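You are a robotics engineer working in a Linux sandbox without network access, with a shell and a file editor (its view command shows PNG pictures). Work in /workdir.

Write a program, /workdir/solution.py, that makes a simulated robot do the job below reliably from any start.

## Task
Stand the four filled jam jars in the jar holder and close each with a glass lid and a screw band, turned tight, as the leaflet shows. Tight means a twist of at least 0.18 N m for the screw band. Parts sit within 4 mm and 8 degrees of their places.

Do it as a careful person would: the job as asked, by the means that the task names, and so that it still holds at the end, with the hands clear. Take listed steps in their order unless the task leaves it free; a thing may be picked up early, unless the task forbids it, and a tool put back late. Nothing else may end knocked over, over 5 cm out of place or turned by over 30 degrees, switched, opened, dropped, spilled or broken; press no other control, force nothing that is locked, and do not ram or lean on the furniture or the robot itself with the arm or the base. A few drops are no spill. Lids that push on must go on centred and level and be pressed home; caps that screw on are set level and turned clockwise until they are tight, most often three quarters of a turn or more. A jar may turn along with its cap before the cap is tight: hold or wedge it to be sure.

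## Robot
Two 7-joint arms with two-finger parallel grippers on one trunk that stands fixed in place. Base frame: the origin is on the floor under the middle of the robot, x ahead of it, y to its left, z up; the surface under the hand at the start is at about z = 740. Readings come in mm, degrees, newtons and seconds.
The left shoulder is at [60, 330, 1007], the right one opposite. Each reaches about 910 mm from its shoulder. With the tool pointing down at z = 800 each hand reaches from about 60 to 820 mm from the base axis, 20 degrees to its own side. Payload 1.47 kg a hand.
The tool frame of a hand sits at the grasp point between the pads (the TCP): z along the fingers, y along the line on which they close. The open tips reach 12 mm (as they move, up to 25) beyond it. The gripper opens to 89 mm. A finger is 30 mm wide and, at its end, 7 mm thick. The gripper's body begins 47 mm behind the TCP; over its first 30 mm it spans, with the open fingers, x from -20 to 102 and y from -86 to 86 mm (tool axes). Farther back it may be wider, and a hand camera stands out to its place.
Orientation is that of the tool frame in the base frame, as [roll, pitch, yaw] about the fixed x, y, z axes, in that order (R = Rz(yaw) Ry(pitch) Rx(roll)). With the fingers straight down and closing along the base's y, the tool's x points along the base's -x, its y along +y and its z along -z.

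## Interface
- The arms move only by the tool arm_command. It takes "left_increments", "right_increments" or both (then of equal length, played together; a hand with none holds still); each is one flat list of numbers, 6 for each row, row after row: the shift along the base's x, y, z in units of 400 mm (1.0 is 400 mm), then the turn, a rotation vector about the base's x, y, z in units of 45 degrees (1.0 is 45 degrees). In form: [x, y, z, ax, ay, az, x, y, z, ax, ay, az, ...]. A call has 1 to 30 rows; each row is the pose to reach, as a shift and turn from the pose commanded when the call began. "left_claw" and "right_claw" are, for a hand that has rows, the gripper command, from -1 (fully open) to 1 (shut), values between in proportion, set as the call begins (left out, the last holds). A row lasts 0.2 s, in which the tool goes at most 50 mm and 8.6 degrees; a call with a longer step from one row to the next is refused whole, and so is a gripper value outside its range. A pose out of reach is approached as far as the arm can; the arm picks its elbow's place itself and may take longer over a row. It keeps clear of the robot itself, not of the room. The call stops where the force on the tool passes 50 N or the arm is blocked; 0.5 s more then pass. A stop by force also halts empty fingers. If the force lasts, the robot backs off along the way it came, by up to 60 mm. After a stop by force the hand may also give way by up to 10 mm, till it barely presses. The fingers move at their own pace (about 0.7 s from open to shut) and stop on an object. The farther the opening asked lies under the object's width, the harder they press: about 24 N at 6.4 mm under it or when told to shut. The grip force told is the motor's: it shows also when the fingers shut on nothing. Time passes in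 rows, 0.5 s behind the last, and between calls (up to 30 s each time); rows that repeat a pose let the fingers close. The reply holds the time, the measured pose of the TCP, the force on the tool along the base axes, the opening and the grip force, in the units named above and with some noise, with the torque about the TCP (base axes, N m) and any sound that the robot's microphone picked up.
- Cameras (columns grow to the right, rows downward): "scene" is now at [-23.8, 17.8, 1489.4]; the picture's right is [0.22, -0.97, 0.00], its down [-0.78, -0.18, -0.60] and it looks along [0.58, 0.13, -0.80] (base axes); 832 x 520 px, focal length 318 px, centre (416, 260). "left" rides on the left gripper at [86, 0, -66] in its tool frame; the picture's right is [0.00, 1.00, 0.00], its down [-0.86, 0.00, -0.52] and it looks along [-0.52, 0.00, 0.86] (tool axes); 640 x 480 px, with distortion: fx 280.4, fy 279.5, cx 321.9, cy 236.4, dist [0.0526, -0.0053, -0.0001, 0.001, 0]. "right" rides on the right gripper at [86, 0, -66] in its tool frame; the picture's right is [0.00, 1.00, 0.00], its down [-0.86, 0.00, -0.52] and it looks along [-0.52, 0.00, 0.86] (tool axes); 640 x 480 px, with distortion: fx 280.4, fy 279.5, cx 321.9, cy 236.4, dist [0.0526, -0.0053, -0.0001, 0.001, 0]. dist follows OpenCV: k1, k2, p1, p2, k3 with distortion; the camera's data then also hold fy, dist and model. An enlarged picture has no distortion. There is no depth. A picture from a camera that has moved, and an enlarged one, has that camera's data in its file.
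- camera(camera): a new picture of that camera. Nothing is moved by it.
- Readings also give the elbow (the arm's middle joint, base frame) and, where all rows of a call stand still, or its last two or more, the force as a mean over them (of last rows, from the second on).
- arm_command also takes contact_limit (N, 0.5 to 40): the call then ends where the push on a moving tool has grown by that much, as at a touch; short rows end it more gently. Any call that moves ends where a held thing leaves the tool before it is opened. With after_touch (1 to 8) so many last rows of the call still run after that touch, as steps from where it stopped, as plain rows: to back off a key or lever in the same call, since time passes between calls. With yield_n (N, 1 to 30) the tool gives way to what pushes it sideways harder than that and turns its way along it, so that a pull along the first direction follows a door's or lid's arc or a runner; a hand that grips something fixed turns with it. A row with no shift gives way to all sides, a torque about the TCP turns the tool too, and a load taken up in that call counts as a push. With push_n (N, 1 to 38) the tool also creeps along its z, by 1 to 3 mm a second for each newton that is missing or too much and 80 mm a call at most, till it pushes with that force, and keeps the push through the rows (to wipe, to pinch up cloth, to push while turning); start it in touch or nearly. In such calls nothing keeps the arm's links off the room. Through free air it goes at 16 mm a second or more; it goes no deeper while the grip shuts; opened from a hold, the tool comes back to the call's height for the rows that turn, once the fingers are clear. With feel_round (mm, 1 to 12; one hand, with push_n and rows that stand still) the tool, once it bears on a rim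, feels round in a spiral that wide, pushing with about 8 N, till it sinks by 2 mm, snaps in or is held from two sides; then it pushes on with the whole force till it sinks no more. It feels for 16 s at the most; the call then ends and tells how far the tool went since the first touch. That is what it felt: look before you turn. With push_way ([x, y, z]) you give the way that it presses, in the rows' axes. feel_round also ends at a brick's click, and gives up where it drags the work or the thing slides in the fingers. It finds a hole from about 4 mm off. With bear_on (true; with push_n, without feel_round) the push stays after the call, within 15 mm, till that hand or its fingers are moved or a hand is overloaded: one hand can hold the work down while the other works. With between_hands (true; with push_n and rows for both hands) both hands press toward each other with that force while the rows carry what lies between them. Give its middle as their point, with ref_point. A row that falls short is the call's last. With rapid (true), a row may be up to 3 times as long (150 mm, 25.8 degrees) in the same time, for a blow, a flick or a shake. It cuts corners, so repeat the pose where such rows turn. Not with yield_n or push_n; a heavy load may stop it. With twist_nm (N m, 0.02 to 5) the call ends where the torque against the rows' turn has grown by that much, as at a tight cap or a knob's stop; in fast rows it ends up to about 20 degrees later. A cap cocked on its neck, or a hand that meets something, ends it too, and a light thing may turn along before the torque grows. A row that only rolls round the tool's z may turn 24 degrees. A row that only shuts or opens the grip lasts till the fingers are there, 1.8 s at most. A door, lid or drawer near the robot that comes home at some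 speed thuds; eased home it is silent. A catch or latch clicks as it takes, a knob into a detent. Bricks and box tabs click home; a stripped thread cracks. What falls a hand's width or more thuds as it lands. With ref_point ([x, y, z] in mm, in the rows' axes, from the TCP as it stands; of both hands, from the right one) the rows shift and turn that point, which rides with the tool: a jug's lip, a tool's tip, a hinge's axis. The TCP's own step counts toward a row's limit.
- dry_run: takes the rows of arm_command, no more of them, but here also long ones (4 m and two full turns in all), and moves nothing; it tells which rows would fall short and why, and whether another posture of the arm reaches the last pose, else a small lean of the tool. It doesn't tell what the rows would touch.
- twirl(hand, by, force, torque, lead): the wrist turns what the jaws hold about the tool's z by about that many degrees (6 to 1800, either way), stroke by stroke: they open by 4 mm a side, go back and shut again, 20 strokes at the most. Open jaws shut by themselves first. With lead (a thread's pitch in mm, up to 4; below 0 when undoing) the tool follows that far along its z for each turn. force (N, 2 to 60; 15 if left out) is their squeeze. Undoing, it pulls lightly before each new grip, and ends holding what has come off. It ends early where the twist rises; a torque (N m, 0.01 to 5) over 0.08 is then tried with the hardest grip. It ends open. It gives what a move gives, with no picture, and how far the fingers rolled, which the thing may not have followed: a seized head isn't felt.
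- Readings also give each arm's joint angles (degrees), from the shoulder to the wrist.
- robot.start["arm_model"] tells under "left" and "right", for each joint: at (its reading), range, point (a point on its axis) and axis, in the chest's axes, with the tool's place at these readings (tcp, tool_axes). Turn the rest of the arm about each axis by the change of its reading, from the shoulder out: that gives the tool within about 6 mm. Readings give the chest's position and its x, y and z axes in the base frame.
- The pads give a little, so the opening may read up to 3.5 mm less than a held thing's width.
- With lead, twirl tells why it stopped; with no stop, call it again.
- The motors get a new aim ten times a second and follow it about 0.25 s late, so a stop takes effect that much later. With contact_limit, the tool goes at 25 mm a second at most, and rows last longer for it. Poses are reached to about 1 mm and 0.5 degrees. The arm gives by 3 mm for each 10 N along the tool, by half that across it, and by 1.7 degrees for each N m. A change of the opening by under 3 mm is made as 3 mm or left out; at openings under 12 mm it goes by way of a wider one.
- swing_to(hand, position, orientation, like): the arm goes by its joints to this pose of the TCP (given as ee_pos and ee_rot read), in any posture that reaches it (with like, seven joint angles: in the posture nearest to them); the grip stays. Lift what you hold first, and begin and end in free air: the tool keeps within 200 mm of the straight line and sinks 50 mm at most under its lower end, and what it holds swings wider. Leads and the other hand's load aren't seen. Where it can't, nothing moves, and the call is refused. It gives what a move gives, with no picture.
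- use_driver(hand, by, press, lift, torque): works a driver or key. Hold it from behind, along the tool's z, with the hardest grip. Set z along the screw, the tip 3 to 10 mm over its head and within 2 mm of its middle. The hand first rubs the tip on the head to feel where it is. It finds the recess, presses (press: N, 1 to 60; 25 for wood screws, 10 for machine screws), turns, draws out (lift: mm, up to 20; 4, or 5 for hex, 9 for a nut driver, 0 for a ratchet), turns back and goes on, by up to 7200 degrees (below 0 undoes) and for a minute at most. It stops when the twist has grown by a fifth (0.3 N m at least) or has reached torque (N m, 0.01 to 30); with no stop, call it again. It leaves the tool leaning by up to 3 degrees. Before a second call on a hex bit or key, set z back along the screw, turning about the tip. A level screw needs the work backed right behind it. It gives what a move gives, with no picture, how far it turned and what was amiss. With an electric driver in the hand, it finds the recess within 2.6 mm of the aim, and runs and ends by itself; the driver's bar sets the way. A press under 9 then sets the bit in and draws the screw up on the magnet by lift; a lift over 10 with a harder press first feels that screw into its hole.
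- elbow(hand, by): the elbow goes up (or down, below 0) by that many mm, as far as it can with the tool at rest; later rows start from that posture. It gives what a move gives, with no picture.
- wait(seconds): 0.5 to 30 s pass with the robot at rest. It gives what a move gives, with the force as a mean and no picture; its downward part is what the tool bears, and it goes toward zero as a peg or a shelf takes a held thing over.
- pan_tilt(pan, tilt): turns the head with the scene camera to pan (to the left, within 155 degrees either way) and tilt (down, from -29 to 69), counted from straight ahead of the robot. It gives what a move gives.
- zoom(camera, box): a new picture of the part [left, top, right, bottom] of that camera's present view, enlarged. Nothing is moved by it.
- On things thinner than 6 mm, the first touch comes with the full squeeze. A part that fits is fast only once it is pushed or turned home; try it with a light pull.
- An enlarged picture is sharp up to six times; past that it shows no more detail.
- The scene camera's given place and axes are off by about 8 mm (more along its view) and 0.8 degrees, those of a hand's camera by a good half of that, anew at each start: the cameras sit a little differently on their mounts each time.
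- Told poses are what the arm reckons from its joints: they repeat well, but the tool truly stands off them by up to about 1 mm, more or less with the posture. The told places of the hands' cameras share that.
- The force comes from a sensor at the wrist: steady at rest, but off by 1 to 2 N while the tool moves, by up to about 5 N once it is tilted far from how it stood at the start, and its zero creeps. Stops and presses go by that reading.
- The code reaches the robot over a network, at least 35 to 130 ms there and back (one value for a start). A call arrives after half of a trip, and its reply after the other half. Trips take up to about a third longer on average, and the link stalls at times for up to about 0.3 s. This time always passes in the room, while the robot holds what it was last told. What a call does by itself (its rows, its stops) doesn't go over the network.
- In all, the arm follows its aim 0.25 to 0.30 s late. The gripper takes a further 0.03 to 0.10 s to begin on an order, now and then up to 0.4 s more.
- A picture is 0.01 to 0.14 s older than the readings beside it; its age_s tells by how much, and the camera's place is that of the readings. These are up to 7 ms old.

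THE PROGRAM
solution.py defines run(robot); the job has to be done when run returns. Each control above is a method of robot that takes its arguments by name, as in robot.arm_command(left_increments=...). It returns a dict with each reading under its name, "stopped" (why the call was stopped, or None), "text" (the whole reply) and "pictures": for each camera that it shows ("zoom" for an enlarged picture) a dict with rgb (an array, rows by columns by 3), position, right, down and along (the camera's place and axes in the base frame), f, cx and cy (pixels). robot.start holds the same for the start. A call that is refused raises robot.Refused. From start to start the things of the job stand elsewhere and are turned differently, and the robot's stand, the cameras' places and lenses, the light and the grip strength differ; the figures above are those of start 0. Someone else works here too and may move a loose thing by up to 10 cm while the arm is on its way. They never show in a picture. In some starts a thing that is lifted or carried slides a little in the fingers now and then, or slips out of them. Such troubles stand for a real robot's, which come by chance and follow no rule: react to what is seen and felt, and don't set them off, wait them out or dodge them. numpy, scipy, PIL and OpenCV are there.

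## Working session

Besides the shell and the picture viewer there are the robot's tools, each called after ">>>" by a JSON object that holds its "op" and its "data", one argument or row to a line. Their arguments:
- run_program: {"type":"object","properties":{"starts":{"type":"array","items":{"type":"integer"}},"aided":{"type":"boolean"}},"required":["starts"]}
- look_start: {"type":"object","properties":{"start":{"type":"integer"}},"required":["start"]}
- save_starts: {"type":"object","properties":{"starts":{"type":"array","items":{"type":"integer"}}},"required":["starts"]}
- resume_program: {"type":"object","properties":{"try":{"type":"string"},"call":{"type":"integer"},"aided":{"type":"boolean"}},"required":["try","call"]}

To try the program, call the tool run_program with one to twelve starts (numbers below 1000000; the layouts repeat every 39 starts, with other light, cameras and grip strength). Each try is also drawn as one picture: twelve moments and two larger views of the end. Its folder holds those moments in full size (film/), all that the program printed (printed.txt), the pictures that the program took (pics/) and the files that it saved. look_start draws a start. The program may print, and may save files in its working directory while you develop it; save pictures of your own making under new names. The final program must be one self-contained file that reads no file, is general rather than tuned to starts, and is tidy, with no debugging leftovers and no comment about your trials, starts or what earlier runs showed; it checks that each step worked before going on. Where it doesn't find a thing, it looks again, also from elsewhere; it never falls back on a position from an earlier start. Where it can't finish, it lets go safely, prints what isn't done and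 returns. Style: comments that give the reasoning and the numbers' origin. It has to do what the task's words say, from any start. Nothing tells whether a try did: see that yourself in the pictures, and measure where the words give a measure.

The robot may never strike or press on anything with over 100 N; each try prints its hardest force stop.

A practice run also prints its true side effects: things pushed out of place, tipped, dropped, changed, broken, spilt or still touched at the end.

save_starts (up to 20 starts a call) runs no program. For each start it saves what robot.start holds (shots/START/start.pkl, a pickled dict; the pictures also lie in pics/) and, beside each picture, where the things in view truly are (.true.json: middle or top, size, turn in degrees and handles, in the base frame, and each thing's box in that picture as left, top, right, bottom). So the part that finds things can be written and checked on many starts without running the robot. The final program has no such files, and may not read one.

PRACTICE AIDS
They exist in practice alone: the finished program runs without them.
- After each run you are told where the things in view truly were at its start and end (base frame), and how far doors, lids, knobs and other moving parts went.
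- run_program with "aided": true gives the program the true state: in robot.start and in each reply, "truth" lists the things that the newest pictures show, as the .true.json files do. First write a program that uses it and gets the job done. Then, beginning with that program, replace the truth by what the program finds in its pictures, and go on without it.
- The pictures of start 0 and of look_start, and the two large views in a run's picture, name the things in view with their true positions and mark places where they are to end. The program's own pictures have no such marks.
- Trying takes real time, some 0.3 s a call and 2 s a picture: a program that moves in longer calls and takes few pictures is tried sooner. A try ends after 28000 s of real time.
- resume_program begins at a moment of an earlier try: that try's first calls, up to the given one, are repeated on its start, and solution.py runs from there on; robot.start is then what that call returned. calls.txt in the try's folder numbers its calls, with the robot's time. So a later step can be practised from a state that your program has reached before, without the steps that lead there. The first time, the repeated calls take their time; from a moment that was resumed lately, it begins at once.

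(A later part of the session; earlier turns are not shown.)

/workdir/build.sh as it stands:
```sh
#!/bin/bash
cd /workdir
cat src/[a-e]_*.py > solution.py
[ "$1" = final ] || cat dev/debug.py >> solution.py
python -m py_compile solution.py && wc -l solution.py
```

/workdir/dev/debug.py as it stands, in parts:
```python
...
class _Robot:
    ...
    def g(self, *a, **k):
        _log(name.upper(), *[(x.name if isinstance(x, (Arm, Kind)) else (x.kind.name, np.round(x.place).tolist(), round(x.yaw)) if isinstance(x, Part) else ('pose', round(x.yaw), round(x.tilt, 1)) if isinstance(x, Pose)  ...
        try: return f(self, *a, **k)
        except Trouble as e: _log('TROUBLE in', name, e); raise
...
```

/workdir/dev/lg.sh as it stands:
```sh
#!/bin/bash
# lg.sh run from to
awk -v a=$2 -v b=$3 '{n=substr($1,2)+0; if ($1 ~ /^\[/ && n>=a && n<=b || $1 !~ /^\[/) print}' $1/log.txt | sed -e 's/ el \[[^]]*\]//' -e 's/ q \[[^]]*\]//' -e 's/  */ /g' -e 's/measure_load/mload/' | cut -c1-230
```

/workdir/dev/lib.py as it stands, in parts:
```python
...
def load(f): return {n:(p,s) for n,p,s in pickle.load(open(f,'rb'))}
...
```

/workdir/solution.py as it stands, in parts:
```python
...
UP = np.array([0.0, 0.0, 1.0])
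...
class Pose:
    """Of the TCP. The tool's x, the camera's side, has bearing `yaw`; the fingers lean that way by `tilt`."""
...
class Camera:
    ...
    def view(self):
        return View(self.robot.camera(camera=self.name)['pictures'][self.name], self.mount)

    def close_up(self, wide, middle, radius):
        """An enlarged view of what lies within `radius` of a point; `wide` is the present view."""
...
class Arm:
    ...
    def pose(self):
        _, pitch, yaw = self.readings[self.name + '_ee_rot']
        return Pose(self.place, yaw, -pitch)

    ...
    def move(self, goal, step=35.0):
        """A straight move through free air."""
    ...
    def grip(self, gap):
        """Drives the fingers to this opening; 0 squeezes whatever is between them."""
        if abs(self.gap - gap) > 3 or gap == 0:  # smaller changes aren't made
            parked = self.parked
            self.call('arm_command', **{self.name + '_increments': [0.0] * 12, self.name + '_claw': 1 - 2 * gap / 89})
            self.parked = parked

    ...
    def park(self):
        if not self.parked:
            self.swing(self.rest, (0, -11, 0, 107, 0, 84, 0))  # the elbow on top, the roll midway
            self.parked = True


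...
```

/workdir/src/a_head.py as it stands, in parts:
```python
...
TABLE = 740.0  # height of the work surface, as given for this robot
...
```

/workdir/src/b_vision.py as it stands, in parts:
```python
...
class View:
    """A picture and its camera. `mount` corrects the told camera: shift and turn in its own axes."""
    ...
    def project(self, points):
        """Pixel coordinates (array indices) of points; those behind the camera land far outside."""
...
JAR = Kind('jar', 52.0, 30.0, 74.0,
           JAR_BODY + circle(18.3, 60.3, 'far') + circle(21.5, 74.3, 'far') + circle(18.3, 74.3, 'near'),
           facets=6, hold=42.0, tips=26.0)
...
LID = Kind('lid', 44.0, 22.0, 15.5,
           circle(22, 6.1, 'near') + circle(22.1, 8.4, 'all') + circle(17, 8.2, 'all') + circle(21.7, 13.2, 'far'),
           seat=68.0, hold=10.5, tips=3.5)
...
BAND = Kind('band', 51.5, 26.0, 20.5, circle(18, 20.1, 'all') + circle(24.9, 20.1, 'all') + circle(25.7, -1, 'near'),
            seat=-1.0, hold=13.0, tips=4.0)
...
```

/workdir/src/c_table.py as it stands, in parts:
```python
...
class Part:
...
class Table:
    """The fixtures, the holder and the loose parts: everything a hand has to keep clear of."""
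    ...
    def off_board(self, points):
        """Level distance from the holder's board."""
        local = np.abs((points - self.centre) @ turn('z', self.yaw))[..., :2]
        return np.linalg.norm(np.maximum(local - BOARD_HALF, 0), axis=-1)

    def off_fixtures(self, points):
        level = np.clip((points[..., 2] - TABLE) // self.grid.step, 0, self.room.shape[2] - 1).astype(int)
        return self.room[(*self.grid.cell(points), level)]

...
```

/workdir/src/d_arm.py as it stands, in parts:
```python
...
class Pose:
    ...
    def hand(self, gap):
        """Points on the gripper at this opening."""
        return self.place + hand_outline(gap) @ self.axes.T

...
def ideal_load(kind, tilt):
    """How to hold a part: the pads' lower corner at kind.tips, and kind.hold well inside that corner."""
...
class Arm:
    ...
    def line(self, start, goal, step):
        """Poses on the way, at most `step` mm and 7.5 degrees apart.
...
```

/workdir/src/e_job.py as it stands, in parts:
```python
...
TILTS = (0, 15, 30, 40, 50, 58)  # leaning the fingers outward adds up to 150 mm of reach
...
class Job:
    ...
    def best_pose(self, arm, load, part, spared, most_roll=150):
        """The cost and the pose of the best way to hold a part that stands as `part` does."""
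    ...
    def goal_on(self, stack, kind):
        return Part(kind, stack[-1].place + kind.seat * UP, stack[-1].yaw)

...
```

View /workdir/runs/026_start47/film.png

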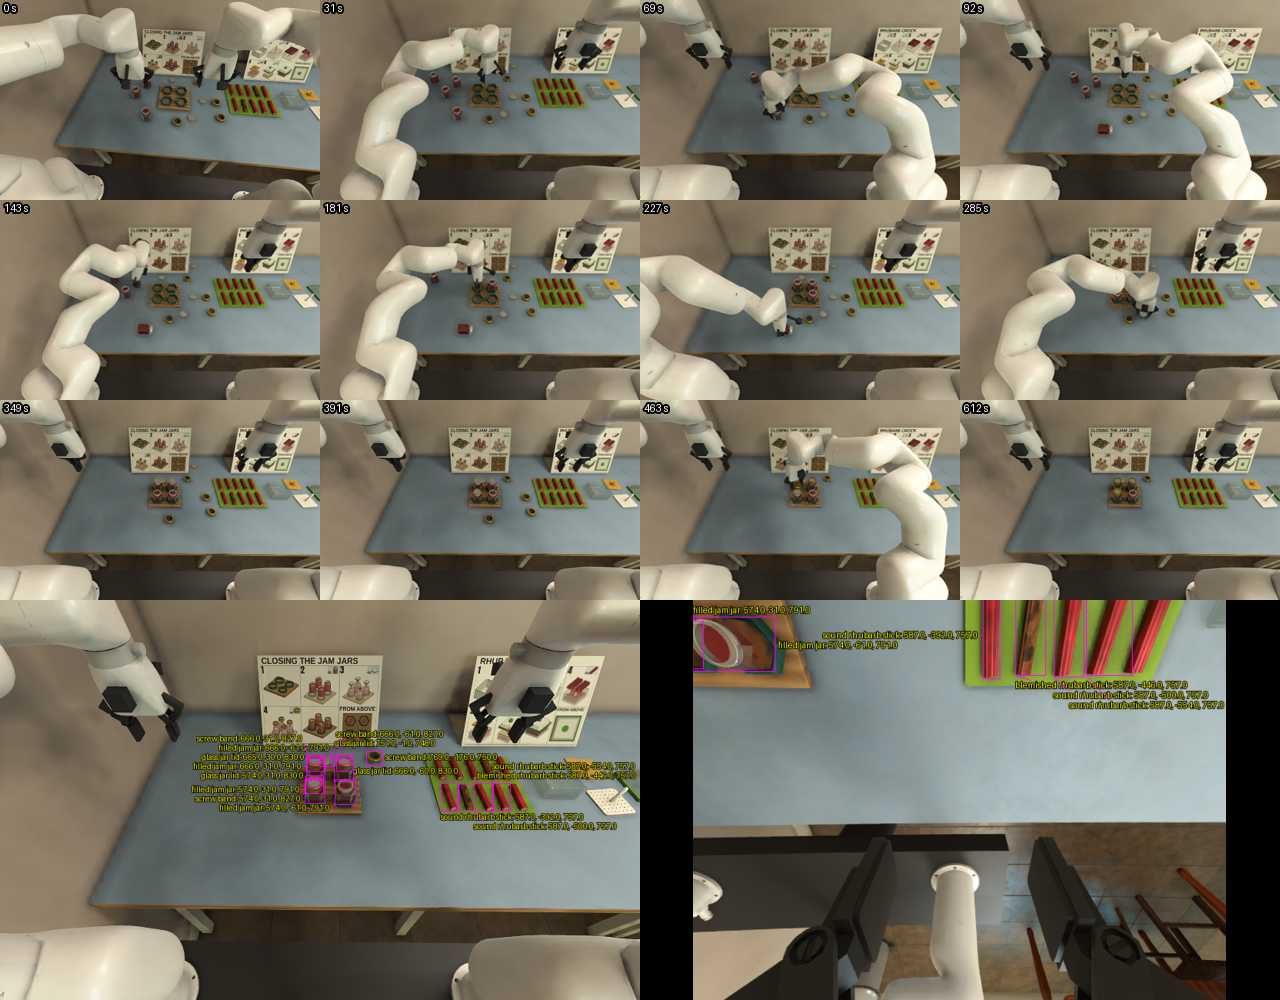

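```bash
cd /workdir && grep -n "STAND_UP" runs/026_start47/log.txt; dev/lg.sh runs/026_start47 88 135; echo ......; dev/lg.sh runs/026_start47 196 246
```

```text
126:[113] STAND_UP left
[88] FIT#42 mload<advance jar share 0.69 at [748.9 330.3 851. ] moved [ 0.5 -1. 0.4] [0. 0. 0.] 0.2s ('err', [-0.2, -1.8, 0.0], 'tilt', 1)
[88] PUT_ON left [574.0, -62.0, 754.0] 
[89] arm_c l [622.4 -34.5 901. ] [ 179.8 0. -149.8] F [0.5, 0.1, -2.6] gap 51.9 t 204.3 
[91] FIT#43 measure<put_on socket share 0.82 at [573.6 -62.7 754. ] moved [-0.4 -0.2 -0. ] [ 0. 0. -0.1] 0.1s 
[92] arm_c l [574.6 -63.5 899.3] [-179.8 -0.1 -150.2] F [0.4, 0.6, -2.5] gap 51.9 t 205.6 
[93] arm_c l [574.8 -63.9 836.4] [-179.7 -0.1 -150.3] F [0.1, 0.3, -1.7] gap 51.9 t 206.6 
[95] FIT#44 mload<put_on jar share 0.69 at [574.5 -64.6 786.6] moved [ 0.2 1.2 -1.8] [0. 0. 0.] 0.2s ('err', [-0.5, -1.4, -0.4], 'tilt', 0)
[95] SET_DOWN left [573.6, -62.7, 754.0] 
[96] arm_c l [573.7 -62.9 827.8] [ 179.8 0.1 -149.8] F [0.1, 0.0, -2.1] gap 51.9 t 207.7 
[97] arm_c l [573.5 -62.3 802.5] [ 179.7 0. -149.8] F [-0.1, 0.4, -1.7] gap 51.9 t 210.9 lim 5 stopped in row 13 (left hand): the force on the tool changed by as much as was asked; the commanded pose now l 
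[98] arm_c l [573.5 -62.2 802.5] [ 179.7 0. -149.8] F [0.1, 0.3, -0.3] gap 63.6 t 212.1 
[99] arm_c l [573.2 -62. 865.9] [-179.9 -0.3 -149.8] F [0.2, 0.3, -0.2] gap 63.6 t 213.7 
[101] FIT#45 measure<put_on jar share 0.87 at [573.6 -62.9 754.3] moved [-0. -0.1 0.3] [-0.3 -0.4 -0. ] 0.2s ('err', [-0.7, -1.8, 0.3], 'tilt', 0)
[101] HOVER left ('jar', [365.0, 108.0, 740.0], 86) ('pose', 266, 0.0)
[102] arm_c l [573.1 -62. 865.6] [-179.9 -0.3 -149.8] F [0.1, 0.4, -0.2] gap 71.5 t 215.3 
[103] arm_c l [573.4 -61.7 899.6] [-179.9 0.1 -149.8] F [0.0, 0.4, 0.0] gap 71.5 t 216.9 
[104] arm_c l [365. 107.6 900.5] [179.8 0. -93.6] F [0.1, 0.4, 0.1] gap 71.5 t 220.1 
[105] arm_c l [366.3 108.6 822.6] [179.9 -0.1 -93.6] F [0.0, 0.1, 0.0] gap 71.5 t 221.4 
[107] FIT#46 measure<hover jar* share 0.65 at [366.1 108.2 739.7] moved [ 0. -0.7 -0.3] [ 0. 0. -0.3] 0.2s ('err', [-0.2, -1.7, -0.3], 'tilt', 90)
[107] TAKE left ('jar', [366.0, 108.0, 740.0], 86) ('pose', 266, 0.0)
[108] arm_c l [366.4 107.6 818.7] [179.9 -0.1 -93.6] F [0.0, 0.1, 0.3] gap 71.5 t 222.6 
[109] arm_c l [365.9 108.3 777. ] [-179.7 0. -94.1] F [0.2, 0.1, 0.1] gap 71.5 t 225.5 lim 4 
[110] arm_c l [366. 108.5 777.3] [-179.7 -0.1 -94.1] F [0.3, 0.2, 0.3] gap 59.6 t 226.7 
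[111] arm_c l [364.9 108.8 899.1] [-180. 0.2 -94.1] F [0.3, -0.1, -2.9] gap 59.6 t 228.3 
[113] FIT#47 mload<advance jar* share 0.72 at [365.3 108.5 862.5] moved [-0.2 -0.4 0.7] [0. 0. 0.] 0.1s ('err', [-0.1, -1.5, -0.5], 'tilt', 90)
[113] STAND_UP left
[114] swing l [ 480.3 349.7 1100.4] [-180. 0. 0.3] F [0.1, 0.1, -2.3] gap 59.6 t 230.6 
[115] swing l [ 399.7 10. 1145.3] [ 12.3 -90. 77.7] F [-1.6, 1.6, -5.7] gap 59.6 t 234.9 
[116] arm_c r [ 480.1 -349.9 1099.7] [179.8 0.1 -0.1] F [0.1, 0.2, 0.3] gap 64.4 t 236.6 
[117] arm_c r [ 479.5 -349.7 1231.4] [179.8 0. -0.1] F [0.1, 0.6, 0.0] gap 64.0 t 237.9 
[118] arm_c r [ 400.9 -1.1 1233.2] [-179.9 -0.1 -60.1] F [0.3, 0.4, 0.2] gap 64.0 t 241.0 
[120] FIT#48 measure<stand_up jar share 0.78 at [ 399.2 0.7 1126.8] moved [ 1.6 0.2 -1.9] [ 0.3 -0.4 -0.2] 0.3s ('err', [-0.5, 0.6, -0.2], 'tilt', 0)
[120] TAKE right ('jar', [400.0, 1.0, 1127.0], 120) ('pose', 300, 0.0)
[121] arm_c r [ 399.2 1.2 1237.5] [-179.9 0. -59.9] F [0.0, 0.3, 0.3] gap 64.0 t 242.3 
[122] arm_c r [ 399.6 0.2 1185.8] [-179.9 0. -60. ] F [-0.2, 0.3, 0.6] gap 64.0 t 245.7 lim 4 
[123] arm_c r [ 399.5 0.2 1185.8] [-179.9 0. -60. ] F [-0.6, -0.1, 0.8] gap 51.9 t 247.4 
[124] arm_c l [ 398.8 11. 1144.5] [ -7.9 -90. 97.9] F [-1.4, 1.8, -2.9] gap 72.0 t 248.6 
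[125] arm_c r [ 399.5 0.1 1231.6] [-180. 0. -60.] F [0.0, 0.3, -2.1] gap 51.9 t 250.2 
[126] arm_c r [ 480. -350.4 1232.8] [-180. 0.1 0.1] F [0.2, 0.5, -2.2] gap 51.9 t 253.2 
[127] swing l [ 479.9 350.3 1100.1] [179.9 -0.1 -0.1] F [0.1, 0.0, 0.1] gap 72.0 t 256.5 
[129] FIT#49 mload<stand_up jar share 0.75 at [ 479.8 -349. 1173.4] moved [-0.2 -1.4 -0.4] [0. 0. 0.] 0.2s ('err', [-0.1, 1.0, -0.6], 'tilt', 0)
[129] PUT_ON right [574.0, 30.0, 754.0] 
[130] arm_c r [527. 1.3 899.6] [180. 0. 30.] F [-0.4, 0.5, -2.0] gap 51.9 t 260.8 
[132] FIT#50 measure<put_on socket share 0.80 at [573.7 32.4 753.9] moved [ 1.4 2.4 -0.1] [0. 0. 0.] 0.1s 
[133] arm_c r [574.6 31.1 899.9] [179.9 0.1 30. ] F [-0.1, 0.3, -2.2] gap 51.9 t 262.3 
[134] arm_c r [574.6 31.6 846.3] [179.9 -0.1 30.4] F [-0.3, 0.3, -1.9] gap 51.9 t 263.3 
......
[196] swing r [ 480.3 -349.2 1100.2] [179.9 0. 0. ] F [-0.3, 0.3, 0.0] gap 56.0 t 331.8 
[197] arm_c l [782.2 5. 900.8] [-179.6 -29.9 -60.2] F [-0.8, 1.6, -1.2] gap 56.0 t 335.9 
[198] arm_c l [782.5 5.5 793.7] [179.6 -30.2 -59.7] F [-0.4, 1.6, -1.0] gap 56.0 t 337.3 
[200] FIT#67 recognise<hover lid share 0.79 at [784.3 3.3 740. ] moved [0.6 0. 0. ] [0. 0. 0.] 0.1s ('err', [-0.7, -1.7, -0.2], 'tilt', 0)
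[200] FIT#68 recognise<hover lid* share 0.66 at [784.4 3.1 740. ] moved [ 0.7 -0.2 0. ] [0. 0. 0.] 0.1s ('err', [-0.6, -1.9, -0.2], 'tilt', 0)
[200] FIT#69 measure<hover lid share 0.79 at [784.3 3.3 740. ] moved [ 0.5 -0. -0. ] [0. 0. 0.] 0.1s ('err', [-0.7, -1.7, -0.3], 'tilt', 0)
[200] TAKE left ('lid', [784.0, 3.0, 740.0], 0) ('pose', 300, 30.0)
[201] arm_c l [782.4 6.5 787.2] [-179.9 -29.7 -60.1] F [-0.6, 1.7, -1.2] gap 56.0 t 338.7 
[202] arm_c l [783.6 4.8 771.7] [179.9 -30.2 -60. ] F [-0.9, 1.7, -1.3] gap 56.0 t 340.1 lim 4 
[203] arm_c l [783.3 5. 772. ] [179.9 -30.3 -60. ] F [-0.8, 1.6, 0.8] gap 44.0 t 341.9 
[204] arm_c l [782.6 5.6 899.1] [-180. -30.2 -59.9] F [-0.7, 1.6, -1.3] gap 0.0 t 343.7 stopped in row 6 (left hand): the held thing left the tool; the commanded pose is now the measured one {'heard': 'thud'}
[204] RECOVER
[204] OVERVIEW
[205] arm_c l [ 470.1 145.9 1006.6] [-179.9 -0.2 -24.1] F [0.3, 0.3, 0.4] gap 0.0 t 346.6 
[206] swing l [ 479.6 350.3 1100.7] [179.8 -0.1 0.2] F [0.4, 0.0, -0.3] gap 0.0 t 347.9 
[212] FIT#70 recognise<collect lid share 0.72 at [ 911.6 -245.3 740. ] moved [-0.9 -0.3 0. ] [0. 0. 0.] 0.1s ('err', [-0.4, -1.3, -0.2], 'tilt', 0)
[212] FIT#71 recognise<collect lid* share 0.74 at [ 910.3 -244.9 740. ] moved [-2.2 0.1 0. ] [0. 0. 0.] 0.1s ('err', [-1.7, -0.9, -0.2], 'tilt', 0)
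[212] FIT#72 recognise<collect lid share 0.64 at [748.3 -66.8 740. ] moved [-1.7 3.2 0. ] [0. 0. 0.] 0.1s ('err', [-2.7, -65.8, -0.2], 'tilt', 0)
[212] FIT#73 recognise<collect lid* share 0.68 at [743.3 -71.3 740. ] moved [-6.7 -1.3 0. ] [0. 0. 0.] 0.1s ('err', [-7.7, -70.3, -0.2], 'tilt', 0)
[212] FIT#74 recognise<collect lid share 0.64 at [750.3 -3. 740. ] moved [0.3 2. 0. ] [0. 0. 0.] 0.1s ('err', [-0.7, -2.0, -0.2], 'tilt', 0)
[212] FIT#75 recognise<collect lid* share 0.60 at [749.2 -2.9 740. ] moved [-0.8 2.1 0. ] [0. 0. 0.] 0.1s ('err', [-1.8, -1.9, -0.2], 'tilt', 0)
[212] HOVER right ('lid', [911.0, -245.0, 740.0], 0) ('pose', 30, 50.0)
[213] arm_c r [ 904.6 -249.3 900.2] [-179.8 -50.1 29.7] F [-0.1, 1.3, -0.5] gap 56.0 t 354.8 
[214] arm_c r [ 905.2 -249. 792.1] [179.6 -49.7 30.3] F [-0.2, 1.0, -0.6] gap 56.0 t 356.3 
[216] FIT#76 recognise<hover lid share 0.78 at [ 911.3 -242.6 740. ] moved [-0.1 2.7 0. ] [0. 0. 0.] 0.1s ('err', [-0.7, 1.4, -0.2], 'tilt', 0)
[216] FIT#77 recognise<hover lid* share 0.76 at [ 911.3 -242.7 740. ] moved [-0.1 2.6 0. ] [0. 0. 0.] 0.1s ('err', [-0.7, 1.3, -0.2], 'tilt', 0)
[216] FIT#78 measure<hover lid share 0.83 at [ 911.3 -242.9 742.4] moved [-0.1 2.3 2.4] [0. 0. 0.] 0.1s ('err', [-0.7, 1.1, 2.1], 'tilt', 0)
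[216] TAKE right ('lid', [911.0, -243.0, 740.0], 0) ('pose', 30, 50.0)
[217] arm_c r [ 905.6 -246.7 787.3] [-179.8 -50. 29.8] F [0.0, 0.8, -0.2] gap 56.0 t 357.7 
[218] arm_c r [ 905.3 -246.4 770.5] [-179.7 -50. 29.8] F [-0.3, 1.1, -0.2] gap 56.0 t 359.3 lim 4 
[219] arm_c r [ 905.3 -246.1 770.8] [-179.7 -50. 30. ] F [-0.5, 0.7, -0.5] gap 44.4 t 361.0 
[220] arm_c r [ 904.8 -245.9 898.8] [179.4 -49.9 30.3] F [-0.7, 0.9, -1.0] gap 44.4 t 362.8 
[222] FIT#79 mload<advance lid share 0.75 at [ 911. -241.5 869. ] moved [0.9 1. 1. ] [0. 0. 0.] 0.2s ('err', [0.0, 1.6, 0.7], 'tilt', 1)
[222] PUT_ON right [574.0, 32.0, 754.0] 
[223] arm_c r [541.6 -22. 901.3] [-180. -50.4 59.3] F [-0.3, 0.8, -1.3] gap 44.4 t 366.7 
[225] FIT#80 measure<put_on jar share 0.74 at [573. 32.2 754.8] moved [-0.7 -0.1 0.8] [0. 0. 7.7] 0.2s ('err', [-1.0, 1.2, 0.8], 'tilt', 0)
[226] arm_c r [571.3 25.1 899.7] [-179.5 -49.7 58.6] F [-0.3, 0.3, -1.0] gap 44.4 t 368.0 
[227] arm_c r [569.4 25.8 872.7] [179.7 -50. 59.2] F [-0.4, 0.8, -1.2] gap 44.4 t 369.0 
[229] FIT#81 mload<put_on lid share 0.80 at [572.5 32.7 844.7] moved [-0.2 0. 1.8] [0. 0. 0.] 0.2s ('err', [-0.5, 0.7, 2.5], 'tilt', 1)
[229] SET_DOWN right [573.0, 32.2, 822.0] 
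[230] arm_c r [569.5 24.4 862.3] [179.8 -50. 59.1] F [-0.4, 0.7, -1.2] gap 44.4 t 370.3 
[231] arm_c r [569.9 25.2 854.1] [179.7 -50. 59.2] F [0.1, 0.6, -0.5] gap 44.4 t 372.2 lim 5 stopped in row 7 (right hand): the force on the tool changed by as much as was asked; the commanded pose now l 
[232] arm_c r [570.8 25.4 853.9] [-179.3 -50.2 58.4] F [0.0, 0.2, 0.0] gap 44.4 t 373.6 lim 10 stopped in row 4 (right hand): the force on the tool changed by as much as was asked; the commanded pose now l 
[233] arm_c r [570.2 26. 853.9] [179.6 -50.4 59.3] F [0.5, 0.3, 0.5] gap 44.4 t 375.4 lim 15 stopped in row 5 (right hand): the force on the tool changed by as much as was asked; the commanded pose now l 
[234] arm_c r [569.4 24.9 854.1] [179.8 -49.8 59.1] F [-0.1, 0.7, -0.9] gap 56.4 t 376.6 
[235] arm_c r [569.4 25.2 879.9] [179.9 -49.7 59.1] F [-0.2, 0.8, -0.9] gap 56.4 t 377.6 
[237] FIT#82 measure<put_on lid share 0.83 at [572.8 32.6 824.8] moved [0.1 0.4 2.8] [-0.2 0.1 0. ] 0.2s ('err', [-1.2, 0.6, 2.5], 'tilt', 0)
[237] RECOVER
[238] arm_c r [569.6 24.9 900.3] [-179.7 -50.1 59.2] F [-0.2, 0.6, -1.0] gap 56.4 t 379.1 
[238] OVERVIEW
[239] arm_c r [ 429.3 -71.1 1006.8] [179.6 0. 34.7] F [-0.7, 0.5, 0.1] gap 56.4 t 382.1 
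[240] swing r [ 480.1 -349.8 1099. ] [-179.9 0.1 0.1] F [-0.7, 0.6, 0.0] gap 56.4 t 383.8 
[246] FIT#83 recognise<collect lid share 0.64 at [750.2 -3. 740. ] moved [0.2 2. 0. ] [0. 0. 0.] 0.1s ('err', [-0.8, -2.0, -0.2], 'tilt', 0)
[246] FIT#84 recognise<collect lid* share 0.60 at [749.2 -2.8 740. ] moved [-0.8 2.2 0. ] [0. 0. 0.] 0.1s ('err', [-1.8, -1.8, -0.2], 'tilt', 0)
[246] RECOVER
[246] OVERVIEW
```

```bash
cd /workdir && cat dev/lib.py; ls dev; ls runs/026_start47 runs/026_start47/pics | head -40; grep CAL runs/026_start47/log.txt; cat dev/fk.py; cat dev/x1.py dev/x2.py
```

```text
import pickle, glob, json, time, sys
exec(open('src/a_head.py').read()+open('src/b_vision.py').read())
np.set_printoptions(precision=2,suppress=True,linewidth=200)
def load(f): return {n:(p,s) for n,p,s in pickle.load(open(f,'rb'))}
def overlay(view,edges,label='',k=1):
    im=cv2.resize(view.picture['rgb'][:,:,::-1],None,fx=k,fy=k,interpolation=cv2.INTER_CUBIC).copy()
    vis=(edges.faces*unit(view.origin-edges.points)[:,None]).sum(-1).max(-1)>.03
    for q in view.project(edges.points[vis]): cv2.circle(im,tuple(int(round(v*16)) for v in (q+.5)*k-.5),18,(0,255,0),-1,cv2.LINE_AA,4)
    cv2.putText(im,label,(4,18),0,.6,(0,255,255),2); return im
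def frompics(run,i):
    f=glob.glob(run+'/pics/%03d_*.json'%i)[0]; j=json.load(open(f)); return j,f
def sheet(ims,cols,w,out='out/g.png'):
    ims=[cv2.resize(i,(w,w*3//4),interpolation=cv2.INTER_AREA) for i in ims]
    while len(ims)%cols: ims.append(0*ims[0])
    cv2.imwrite(out,np.vstack([np.hstack(ims[i:i+cols]) for i in range(0,len(ims),cols)]))
def tool(s,h): return np.array(s[h+'_ee_pos']),Rotation.from_euler('xyz',s[h+'_ee_rot'],degrees=True).as_matrix()
base0.py
debug.py
e1.py
e2.py
e3.py
e4.py
e5.py
e6.py
e7.py
e8.py
fitholder.py
fk.py
grid.py
info.py
lay.py
lg.sh
lib.py
mont.py
off.py
ortho.py
pics.py
show.py
stat.py
sum.sh
t.py
t1.py
t10.py
t11.py
t12.py
t13.py
t14.py
t15.py
t2.py
t3.py
t4.py
t5.py
t6.py
t7.py
t8.py
t9.py
tv.py
x1.py
x2.py
runs/026_start47:
calls.txt
film
film.png
fits.pkl
log.txt
pics
printed.txt
solution.py

runs/026_start47/pics:
054_scene.json
054_scene.png
055_zoom.json
055_zoom.png
056_zoom.json
056_zoom.png
057_zoom.json
057_zoom.png
058_zoom.json
058_zoom.png
059_scene.json
059_scene.png
060_zoom.json
060_zoom.png
063_right.json
063_right.png
064_zoom.json
064_zoom.png
066_right.json
066_right.png
067_zoom.json
067_zoom.png
070_right.json
070_right.png
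071_zoom.json
071_zoom.png
075_left.json
075_left.png
076_zoom.json
[19] CAL [619.52, -13.51, 740.0] 0.04 [-0.55, -0.04, 2.72, 0.33, -0.08, 0.41] rms [0.14, 0.15, 0.09]
[29] CAL [619.79, -16.29, 740.0] 0.06 [-1.09, -0.39, -4.22, -0.15, 0.16, 0.42] rms [0.09, 0.09, 0.08]
[29] CAL [619.79, -16.29, 740.0] 0.06 [-3.68, -10.29, 7.11, 0.19, -0.48, -0.28] rms [0.04]
exec(open('dev/lib.py').read())
D=[pickle.load(open(f'shots/{s}/start.pkl','rb')) for s in range(20)]
M=D[0]['arm_model']['left']
def fk(q):
    P=np.array(M['point'],float);A=np.array(M['axis'],float);tcp=np.array(M['tcp'],float);T=np.array(M['tool_axes'],float)
    for i in range(7):
        R=Rotation.from_rotvec(A[i]*(q[i]-M['at'][i]),degrees=True).as_matrix()
        P[i+1:]=(P[i+1:]-P[i])@R.T+P[i];A[i+1:]=A[i+1:]@R.T;tcp=R@(tcp-P[i])+P[i];T=T@R.T
    return P+[0,0,1007],A,tcp+[0,0,1007],T
def ik(p,yaw,q0):
    def r(x):
        q=np.r_[x[0],x[1],0,x[2],0,x[3],x[4]];P,A,t,T=fk(q); return np.r_[t-p,100*(T.T-turn('xyz',[180,0,yaw])).ravel()]
    x=least_squares(r,q0).x; return np.r_[x[0],x[1],0,x[2],0,x[3],x[4]]
def side(q):
    P,A,t,T=fk(q); return (P[3]+50*A[3])[1]+40
if __name__=='__main__':
    print('contact',side([62.8,-27.4,-40.0,127.3,-16.3,74.6,-132.4]),side([58,-26,-36,127,-14,74,-133]))
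    for p in ((450,350,1100),(500,350,1100)):
        q=ik(p,0,[0,-15,110,90,0]);print(q)
        for s,d in enumerate(D):
            q0=np.array(d['left_joint angles']);y=[side(q0+(q-q0)*t) for t in np.linspace(0,1,40)]
            print(s,int(y[0]),int(max(y)-y[0]),end='; ')
        print()

def _work(self):
    self.prepare()
    res=[]
    for rnd in range(3):
      for part in list(self.table.loose):
        kind=part.kind
        if kind is JAR: continue
        load=ideal_load(kind,[0,15,30][rnd])
        cost,pose,arm=min(((c+8*a.parked,p,a) for a in self.arms for c,p in [self.best_pose(a,load,part,[part])]),key=lambda w:w[0])
        if pose is None or self.table.clearance(part.place,[part])<40: continue
        try:
            pose=self.hover(arm,part,load,pose)
            if not pose: continue
            self.take(arm,part,load,pose)
        except Trouble as e:
            self.recover(); continue
        arm.grip(kind.width+4); arm.load=None
        self.robot.wait(seconds=3); arm.camera.view()
        tr=[x for x in _ST['truth'] if _NAMES.get(x['name'])==kind.name]
        if not tr: res.append((kind.name,'gone')); continue
        t=min(tr,key=lambda x:apart(x['centre'],part.place))
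        res.append((kind.name,rnd,round(apart(t['centre'],part.place)),t['tilt']))
        if t['tilt']<5: self.table.loose.append(Part(kind,np.r_[t['centre'][:2],TABLE]))
    print(res)
Job.work=_work

def _work(self):
    self.prepare()
    out=[]
    views=self.overview()
    tr=[(_NAMES[x['name']],x) for x in self.robot.r.camera(camera='scene')['truth'] if x['name'] in _NAMES]
    out.append(('over',[(v.picture,v.mount) for v in views],tr))
    for name,t in tr:
        if t['tilt']<5: continue
        print(name,t['centre'],t['tilt'])
        kind={k.name:k for k in KINDS}[name]
        place=np.r_[t['centre'][:2],t['centre'][2]-kind.height/2]
        arm=self.arms[int(place[1]<0)]
        arm.grip(kind.width+SLACK)
        for tilt in (0,30):
            load=ideal_load(kind,tilt)
            pose=load.pose_over(place,arm.heading(place)).shifted((kind.height - kind.tips + 15) * UP)
            if not arm.reaches(pose): continue
            self.travel(arm,pose)
            v=arm.camera.close_up(arm.camera.view(), place + kind.height/2 * UP, kind.radius + kind.height / 4 + 16)
            out.append((name,[(v.picture,v.mount)],t))
    _pk.dump(out,open('fallen.pkl','wb'))
Job.work=_work
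```

```bash
cd /workdir && cat > dev/feas.py <<'E'
import pickle, glob, json, time, sys
exec(''.join(open(f).read() for f in sorted(glob.glob('src/[a-e]_*.py'))))
class R: start=pickle.load(open('shots/0/start.pkl','rb'))
def pic(run,i):
    f=glob.glob(run+'/pics/%03d_*.json'%i)[0]; j=json.load(open(f)); j['rgb']=cv2.imread(f[:-4]+'png')[:,:,::-1].copy(); return j
run='runs/026_start47'
print(json.load(open(run+'/pics/055_zoom.json')).keys())
E
python dev/feas.py; cat runs/026_start47/pics/055_zoom.json; cat dev/off.py | head -30
```

```text
dict_keys(['position', 'right', 'down', 'along', 'f', 'cx', 'cy', 'age_s'])
{"position": [-20.4, 0.2, 1491.2], "right": [0.0026, -1.0, 0.0], "down": [-0.7883, -0.002, -0.6152], "along": [0.6152, 0.0016, -0.7883], "f": 1065.5, "cx": 96.8, "cy": 129.5, "age_s": 0.047}# offline Job from a run's first overview
import pickle,json,glob,re,sys,time,types
exec(''.join(open(f).read() for f in sorted(glob.glob('src/[a-e]_*.py'))))
np.set_printoptions(precision=1,suppress=True,linewidth=200)
def pic(run,n):
    f=glob.glob('runs/%s/pics/%03d_*.json'%(run,n))[0]; j=json.load(open(f)); j['rgb']=cv2.imread(f[:-4]+'png')[:,:,::-1]; return j
def offline(run):
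    cal=[l for l in open('runs/%s/log.txt'%run) if ' CAL ' in l][-1]
    c,y,m=re.search(r'CAL (\[.*?\]) (\S+) (\[.*?\])',cal).groups(); c=np.array(eval(c)); m=np.array(eval(m))
    views=[View(pic(run,i),m) for i in (6,7,8,9)]
    job=Job(types.SimpleNamespace(start=pickle.load(open('shots/0/start.pkl','rb')))); job.table=Table(views,c,float(y))
    return job,views
```

```bash
cd /workdir && cat > dev/feas.py <<'E'
exec(open('dev/off.py').read())
def setup():
    m=np.array([-3.68, -10.29, 7.11, 0.19, -0.48, -0.28]); c=np.array([619.79, -16.29, 740.0])
    views=[View(pic('026_start47',i),m) for i in (55,56,57,58)]
    job=Job(types.SimpleNamespace(start=pickle.load(open('shots/0/start.pkl','rb')))); job.table=Table(views,c,0.06)
    for s in job.table.stacks:
        s.append(job.goal_on(s,JAR)); s.append(job.goal_on(s,LID))
    return job
if __name__=='__main__':
    job=setup()
    for x in range(900,440,-15):
        row=''
        for y in range(200,-230,-15):
            p=np.array([x,y,TABLE])
            if job.table.off_board(p)<22 or job.table.off_fixtures(p)<22: row+='#'; continue
            part=Part(LID,p); ch='X'
            for k,t in enumerate(TILTS):
                if any(job.best_pose(a,ideal_load(LID,t),part,[part])[1] for a in job.arms): ch=str(k) if k else '.'; break
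            row+=ch
        print(x,row)
E
time python dev/feas.py
```

```text
900 ############################X
885 ############################X
870 ############################X
855 ############################2
840 ############################2
825 ###########################21
810 22222222222222222222222111111
795 11111111222222222221111111111
780 11111111111222222111111111111
765 11111111111112111111111111111
750 .1111111XXXXXXXXXXXXX11111...
735 .....11X##############.......
720 .......################......
705 .......################......
690 .......################......
675 .......################......
660 .......################......
645 .......################......
630 .......################......
615 .......################......
600 .......################......
585 .......################......
570 .......################......
555 .......################......
540 .......################......
525 .......################......
510 .......###############.......
495 .............................
480 .............................
465 .............................
450 .............................
real	0m9.587s
user	0m9.594s
sys	0m0.196s
```

```bash
cd /workdir && cat > dev/feas2.py <<'E'
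exec(open('dev/feas.py').read().split("if __name__")[0])
job=setup()
for kind in (LID,BAND):
  for T in ((0,15,30,40,50,58),(0,5,10,15,20,25,30,40,50,58)):
    print(kind.name,T)
    for x in range(765,735,-4):
        row=''
        for y in range(140,-180,-12):
            p=np.array([x,y,TABLE])
            if job.table.off_board(p)<kind.radius or job.table.off_fixtures(p)<22: row+='#'; continue
            part=Part(kind,p); ch='X'
            for k,t in enumerate(T):
                if any(job.best_pose(a,ideal_load(kind,t),part,[part])[1] for a in job.arms): ch=str(k) if k else '.'; break
            row+=ch
        print(x,row)
E
time python dev/feas2.py
```

```text
lid (0, 15, 30, 40, 50, 58)
765 11111111111XX11111111111111
761 111111114XXXX11XXX431111111
757 111111XXXXXXX1XXXXXXX111111
753 111111XXXXXXXXXXXXXXX111111
749 11111XXXXXXXXXXXXXXXXX11111
745 11111XXXXXXXXXXXXXXXXX1111.
741 1111XXXXXXXXXXXXXXXXXXX11..
737 .111X#################X....
lid (0, 5, 10, 15, 20, 25, 30, 40, 50, 58)
765 22222223333XX33333222222111
761 122222238XXXX33XX2222221111
757 1122222XXXXXX3XXXX222211111
753 1111222XXXXXXXXXXXXX2111111
749 111112XXXXXXXXXXXXXX1111111
745 111112XXXXXXXXXXXXX1111111.
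741 111111XXXXXXXXXXXX1111111..
737 .1111#################1....
band (0, 15, 30, 40, 50, 58)
765 111111111XXXX111XX411111111
761 1111111XXXXXX11XXXXX1111111
757 111111XXXXXXXXXXXXXXX111111
753 111111XXXXXXXXXXXXXXX111111
749 11111XXXXXXXXXXXXXXXXX11111
745 11111XXXXXXXXXXXXXXXXX1111.
741 1111X#################X11..
737 .111###################....
band (0, 5, 10, 15, 20, 25, 30, 40, 50, 58)
765 222222233XXXX333XX222222111
761 1222222XXXXXX33XX2222221111
757 1122222XXXXXXXXXXX222211111
753 1112222XXXXXXXXXXXXX2111111
749 111122XXXXXXXXXXXXXX1111111
745 111112XXXXXXXXXXXXX1111111.
741 11111#################111..
737 .111###################....
real	0m32.968s
user	0m32.961s
sys	0m0.196s
```

```bash
cd /workdir && cat dev/lay.py | head -30; ls shots | tr '\n' ' '; ls shots/0; python - <<'E'
import json,glob,numpy as np
for s in range(20):
    T={}
    for f in glob.glob(f'shots/{s}/**/*.true.json',recursive=True):
        j=json.load(open(f)); j=j if isinstance(j,list) else j.get('things',j)
        for x in j: T[(x['name'],tuple(x['centre']))]=x
    if s==0: print(set(k[0] for k in T))
E
```

```text
import pickle, numpy as np, cv2, sys, json
sys.path.insert(0,'dev')
from ortho import project, plane
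ims=[]
for s in (1,3,4,7,8,10,12,15,19):
    d=pickle.load(open(f'shots/{s}/start.pkl','rb'))
    im=plane(d['pictures']['scene'],[0,0,740],[0,-1,0],[-1,0,0],(-900,700),(-1200,-100),3,100)
    cv2.putText(im,str(s),(30,40),0,1,(0,0,255),2); ims.append(im)
cv2.imwrite('out/g.png',np.vstack([np.hstack(ims[i:i+3]) for i in (0,3,6)]))
0 1 10 11 12 13 14 15 16 17 18 19 2 3 4 5 6 7 8 9 pics
start.pkl
{'sound rhubarb stick', 'filled jam jar', 'blemished rhubarb stick', 'screw band', 'glass jar lid'}
```

```bash
cd /workdir && python - <<'E'
import json,glob,numpy as np,re
def hol(s):
    for r in sorted(glob.glob('runs/*_start*')):
        n=int(r.split('start')[1])
        if n%39==s and glob.glob(r+'/log.txt'):
            c=[l for l in open(r+'/log.txt') if ' CAL ' in l]
            if c: return eval(re.search(r'CAL (\[.*?\])',c[-1]).group(1))
for s in range(20):
    T={}
    for f in glob.glob(f'shots/pics/*.true.json'):
        pass
import pickle
fs=sorted(glob.glob('shots/pics/*.true.json')); print(fs[:4],len(fs))
for s in range(20):
    c=hol(s)
    T={}
    for f in fs:
        if re.search(r'/0*%d_'%s,f) or re.search(r'start0*%d_'%s,f):
            j=json.load(open(f)); j=j if isinstance(j,list) else j.get('things',j)
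            for x in j: T[(x['name'],tuple(x['centre']))]=x
    if c is None: print(s,'no holder'); continue
    beh=[(k[0][-4:],int(k[1][0]-c[0]),int(k[1][1]-c[1])) for k in T if 'rhub' not in k[0] and 'jam' not in k[0] and k[1][0]>c[0]+96 and abs(k[1][1]-c[1])<140]
    off=sorted(int(np.linalg.norm(np.maximum(np.abs(np.array(k[1][:2])-c[:2])-96,0))) for k in T if 'rhub' not in k[0] and 'leaf' not in k[0])
    print(s,np.round(c[:2]),beh,off[:3])
E
```

```text
[] 0
0 [-20.  18.] [] []
1 [571. -63.] [] []
2 [570.  85.] [] []
3 [620. -15.] [] []
4 [570. -65.] [] []
5 [571. -14.] [] []
6 [571.  35.] [] []
7 [621. -63.] [] []
8 [619. -16.] [] []
9 [570.  35.] [] []
10 [570.  85.] [] []
11 [619.  35.] [] []
12 [570. 135.] [] []
13 [569. -15.] [] []
14 [571.  35.] [] []
15 [570. -65.] [] []
16 [570. -15.] [] []
17 [570. -65.] [] []
18 [619. -15.] [] []
19 [570.  86.] [] []
```

```bash
cd /workdir && find shots -name '*.true.json' | head -4; python - <<'E'
import json,glob,numpy as np,re
def hol(s):
    for r in sorted(glob.glob('runs/*_start*'))[::-1]:
        n=int(r.split('start')[1])
        if n%39==s and glob.glob(r+'/log.txt'):
            c=[l for l in open(r+'/log.txt') if ' CAL ' in l]
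            if c: return eval(re.search(r'CAL (\[.*?\])',c[-1]).group(1))
fs=sorted(glob.glob('shots/**/*.true.json',recursive=True)+glob.glob('pics/*.true.json')); print(fs[:4],len(fs))
E
```

```text
shots/3/pics/000_scene.true.json
shots/3/pics/000_right.true.json
shots/3/pics/000_left.true.json
shots/8/pics/000_scene.true.json
['shots/0/pics/000_left.true.json', 'shots/0/pics/000_right.true.json', 'shots/0/pics/000_scene.true.json', 'shots/1/pics/000_left.true.json'] 60
```

```bash
cd /workdir && python - <<'E'
import json,glob,numpy as np,re
def hol(s):
    for r in sorted(glob.glob('runs/*_start*'))[::-1]:
        n=int(r.split('start')[1])
        if n%39==s and glob.glob(r+'/log.txt'):
            c=[l for l in open(r+'/log.txt') if ' CAL ' in l]
            if c: return eval(re.search(r'CAL (\[.*?\])',c[-1]).group(1))
for s in range(20):
    c=hol(s)
    T={}
    for f in glob.glob(f'shots/{s}/pics/*.true.json'):
            j=json.load(open(f)); j=j if isinstance(j,list) else j.get('things',j)
            for x in j: T[(x['name'],tuple(x['centre']))]=x
    beh=[(k[0][-4:],int(k[1][0]-c[0]),int(k[1][1]-c[1])) for k in T if 'rhub' not in k[0] and 'leaf' not in k[0] and k[1][0]>c[0]+96 and abs(k[1][1]-c[1])<140]
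    off=sorted(int(np.linalg.norm(np.maximum(np.abs(np.array(k[1][:2])-c[:2])-96,0))) for k in T if 'rhub' not in k[0] and 'leaf' not in k[0])
    print(s,np.round(c[:2]),beh,off[:3])
E
```

```text
0 [569.  85.] [(' lid', 129, -18)] [33, 33, 67]
1 [569. -65.] [(' jar', 96, 138), (' lid', 148, 12)] [42, 49, 52]
2 [570.  84.] [(' lid', 157, 28)] [52, 61, 76]
3 [620. -16.] [(' jar', 153, 39), ('band', 139, -110)] [34, 45, 50]
4 [571. -65.] [(' jar', 153, -88), ('band', 144, 50)] [48, 57, 57]
5 [571. -14.] [(' lid', 150, -87), (' lid', 142, 86)] [40, 46, 54]
6 [571.  35.] [(' jar', 153, 74), (' lid', 158, -86)] [57, 60, 62]
7 [620. -65.] [(' jar', 158, -1), (' lid', 168, -79)] [39, 48, 56]
8 [620. -16.] [(' lid', 165, 21)] [52, 69, 83]
9 [570.  34.] [(' lid', 153, -26), (' lid', 147, 101)] [51, 54, 57]
10 [571.  86.] [(' lid', 152, -68), (' jar', 142, 93)] [46, 56, 65]
11 [620.  36.] [(' lid', 152, -2)] [34, 56, 58]
12 [570. 135.] [(' jar', 155, -17)] [48, 51, 59]
13 [569. -15.] [(' lid', 153, 17), ('band', 152, -73)] [38, 56, 57]
14 [571.  35.] [(' jar', 138, -86)] [42, 69, 76]
15 [570. -65.] [('band', 156, 48)] [57, 60, 66]
16 [570. -15.] [(' lid', 109, -127), ('band', 125, -42)] [29, 33, 62]
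17 [570. -65.] [] [50, 53, 63]
18 [619. -15.] [(' jar', 132, 102), (' lid', 123, -139)] [37, 42, 51]
19 [570.  86.] [(' lid', 156, 75), (' lid', 159, -39)] [48, 58, 60]
```

```bash
cd /workdir && cat > dev/x3.py <<'E'

def _work(self):
    L,R=self.arms
    L.park(); R.park()
    L.grip(56)
    out=[]
    R.move(Pose(np.array([450.,-200,1050]),60,60))
    R.move(Pose(np.array([450.,-200,1050]),90,75))
    for yaw in (0,90,45):
        L.move(Pose(np.array([450.,100,900]),yaw))
        v=R.camera.close_up(R.camera.view(),L.place+100*UP,150)
        out.append((v.picture,L.pose.place,L.pose.yaw))
    _pk.dump(out,open('hand.pkl','wb'))
Job.work=_work
E
./build.sh; cat dev/x3.py >> solution.py
```

```text
1259 solution.py
```

>>> {"op": "run_program", "data": {
  "starts": [0],
  "aided": true
}}

```text
start 0: the program ran to its end; ended at 22 s after 14 calls; force stops 0; side effects: none; picture: runs/027_start0/film.png
truly, at the start (base frame, mm): filled jam jar middle [395.0, 267.0, 777.0], turned -42.0 degrees; glass jar lid middle [501.0, -114.0, 748.0], turned -170.0 degrees; filled jam jar middle [494.0, 257.0, 777.0], turned -145.0 degrees; glass jar lid middle [327.0, 113.0, 748.0], turned 173.0 degrees; filled jam jar middle [675.0, 262.0, 777.0], turned 166.0 degrees; glass jar lid middle [440.0, -3.0, 748.0], turned -156.0 degrees; filled jam jar middle [584.0, 418.0, 777.0], turned 105.0 degrees; glass jar lid middle [699.0, 67.0, 748.0], turned -67.0 degrees; screw band middle [406.0, 119.0, 750.0], turned 128.0 degrees; screw band middle [586.0, -144.0, 750.0], turned -36.0 degrees; screw band middle [706.0, -205.0, 750.0], turned 105.0 degrees; screw band middle [697.0, -79.0, 750.0], turned 139.0 degrees; sound rhubarb stick middle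 [537.0, -292.0, 757.0], turned 3.0 degrees; blemished rhubarb stick middle [537.0, -346.0, 757.0], turned -2.0 degrees; sound rhubarb stick middle [663.0, -292.0, 757.0], turned 0.0 degrees; sound rhubarb stick middle [537.0, -400.0, 757.0], turned 4.0 degrees
truly, at the end (base frame, mm): filled jam jar middle [395.0, 267.0, 777.0], turned -42.0 degrees; glass jar lid middle [501.0, -114.0, 748.0], turned -170.0 degrees; filled jam jar middle [494.0, 257.0, 777.0], turned -145.0 degrees; glass jar lid middle [327.0, 113.0, 748.0], turned 173.0 degrees; filled jam jar middle [675.0, 262.0, 777.0], turned 166.0 degrees; glass jar lid middle [440.0, -3.0, 748.0], turned -156.0 degrees; filled jam jar middle [584.0, 418.0, 777.0], turned 105.0 degrees; glass jar lid middle [699.0, 67.0, 748.0], turned -67.0 degrees; screw band middle [406.0, 119.0, 750.0], turned 128.0 degrees; screw band middle [586.0, -144.0, 750.0], turned -36.0 degrees; screw band middle [706.0, -205.0, 750.0], turned 105.0 degrees; screw band middle [697.0, -79.0, 750.0], turned 139.0 degrees; sound rhubarb stick middle [537.0, -292.0, 757.0], turned 3.0 degrees; blemished rhubarb stick middle [537.0, -346.0, 757.0], turned -2.0 degrees; sound rhubarb stick middle [537.0, -400.0, 757.0], turned 4.0 degrees; sound rhubarb stick middle [663.0, -292.0, 757.0], turned 0.0 degrees
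Not done: only 0 of 4 jars in place, 0 of 4 lids in place, 0 of 4 bands in place, 0 of 4 bands tight.
```

```bash
cd /workdir && cat > dev/t16.py <<'E'
exec(open('dev/off.py').read())
D=pickle.load(open('runs/027_start0/hand.pkl','rb'))
ims=[]
for p,place,yaw in D[:2]:
    v=View(p); pose=Pose(place,yaw); im=cv2.resize(p['rgb'][:,:,::-1],None,fx=1.5,fy=1.5).copy()
    # grid in the plane through the tool axis facing the camera
    ax=pose.axes; k=0 if abs(ax[1,0])<.5 else 1
    for a in range(-80,121,20):
        q=v.project(place+np.array([[a*(k==0),a*(k==1),z] for z in (30,-220)])@ax.T)*1.5
        cv2.line(im,tuple(q[0].astype(int)),tuple(q[1].astype(int)),(0,255,0),1); cv2.putText(im,str(a),tuple(q[0].astype(int)),0,.4,(0,0,255),1)
    for z in range(20,-221,-20):
        q=v.project(place+np.array([[a*(k==0),a*(k==1),z] for a in (-80,120)])@ax.T)*1.5
        cv2.line(im,tuple(q[0].astype(int)),tuple(q[1].astype(int)),(0,255,0),1); cv2.putText(im,str(z),tuple(q[0].astype(int)),0,.4,(0,0,255),1)
    ims.append(im)
cv2.imwrite('out/g.png',np.hstack(ims))
E
python dev/t16.py
```

```text
(no output)
```

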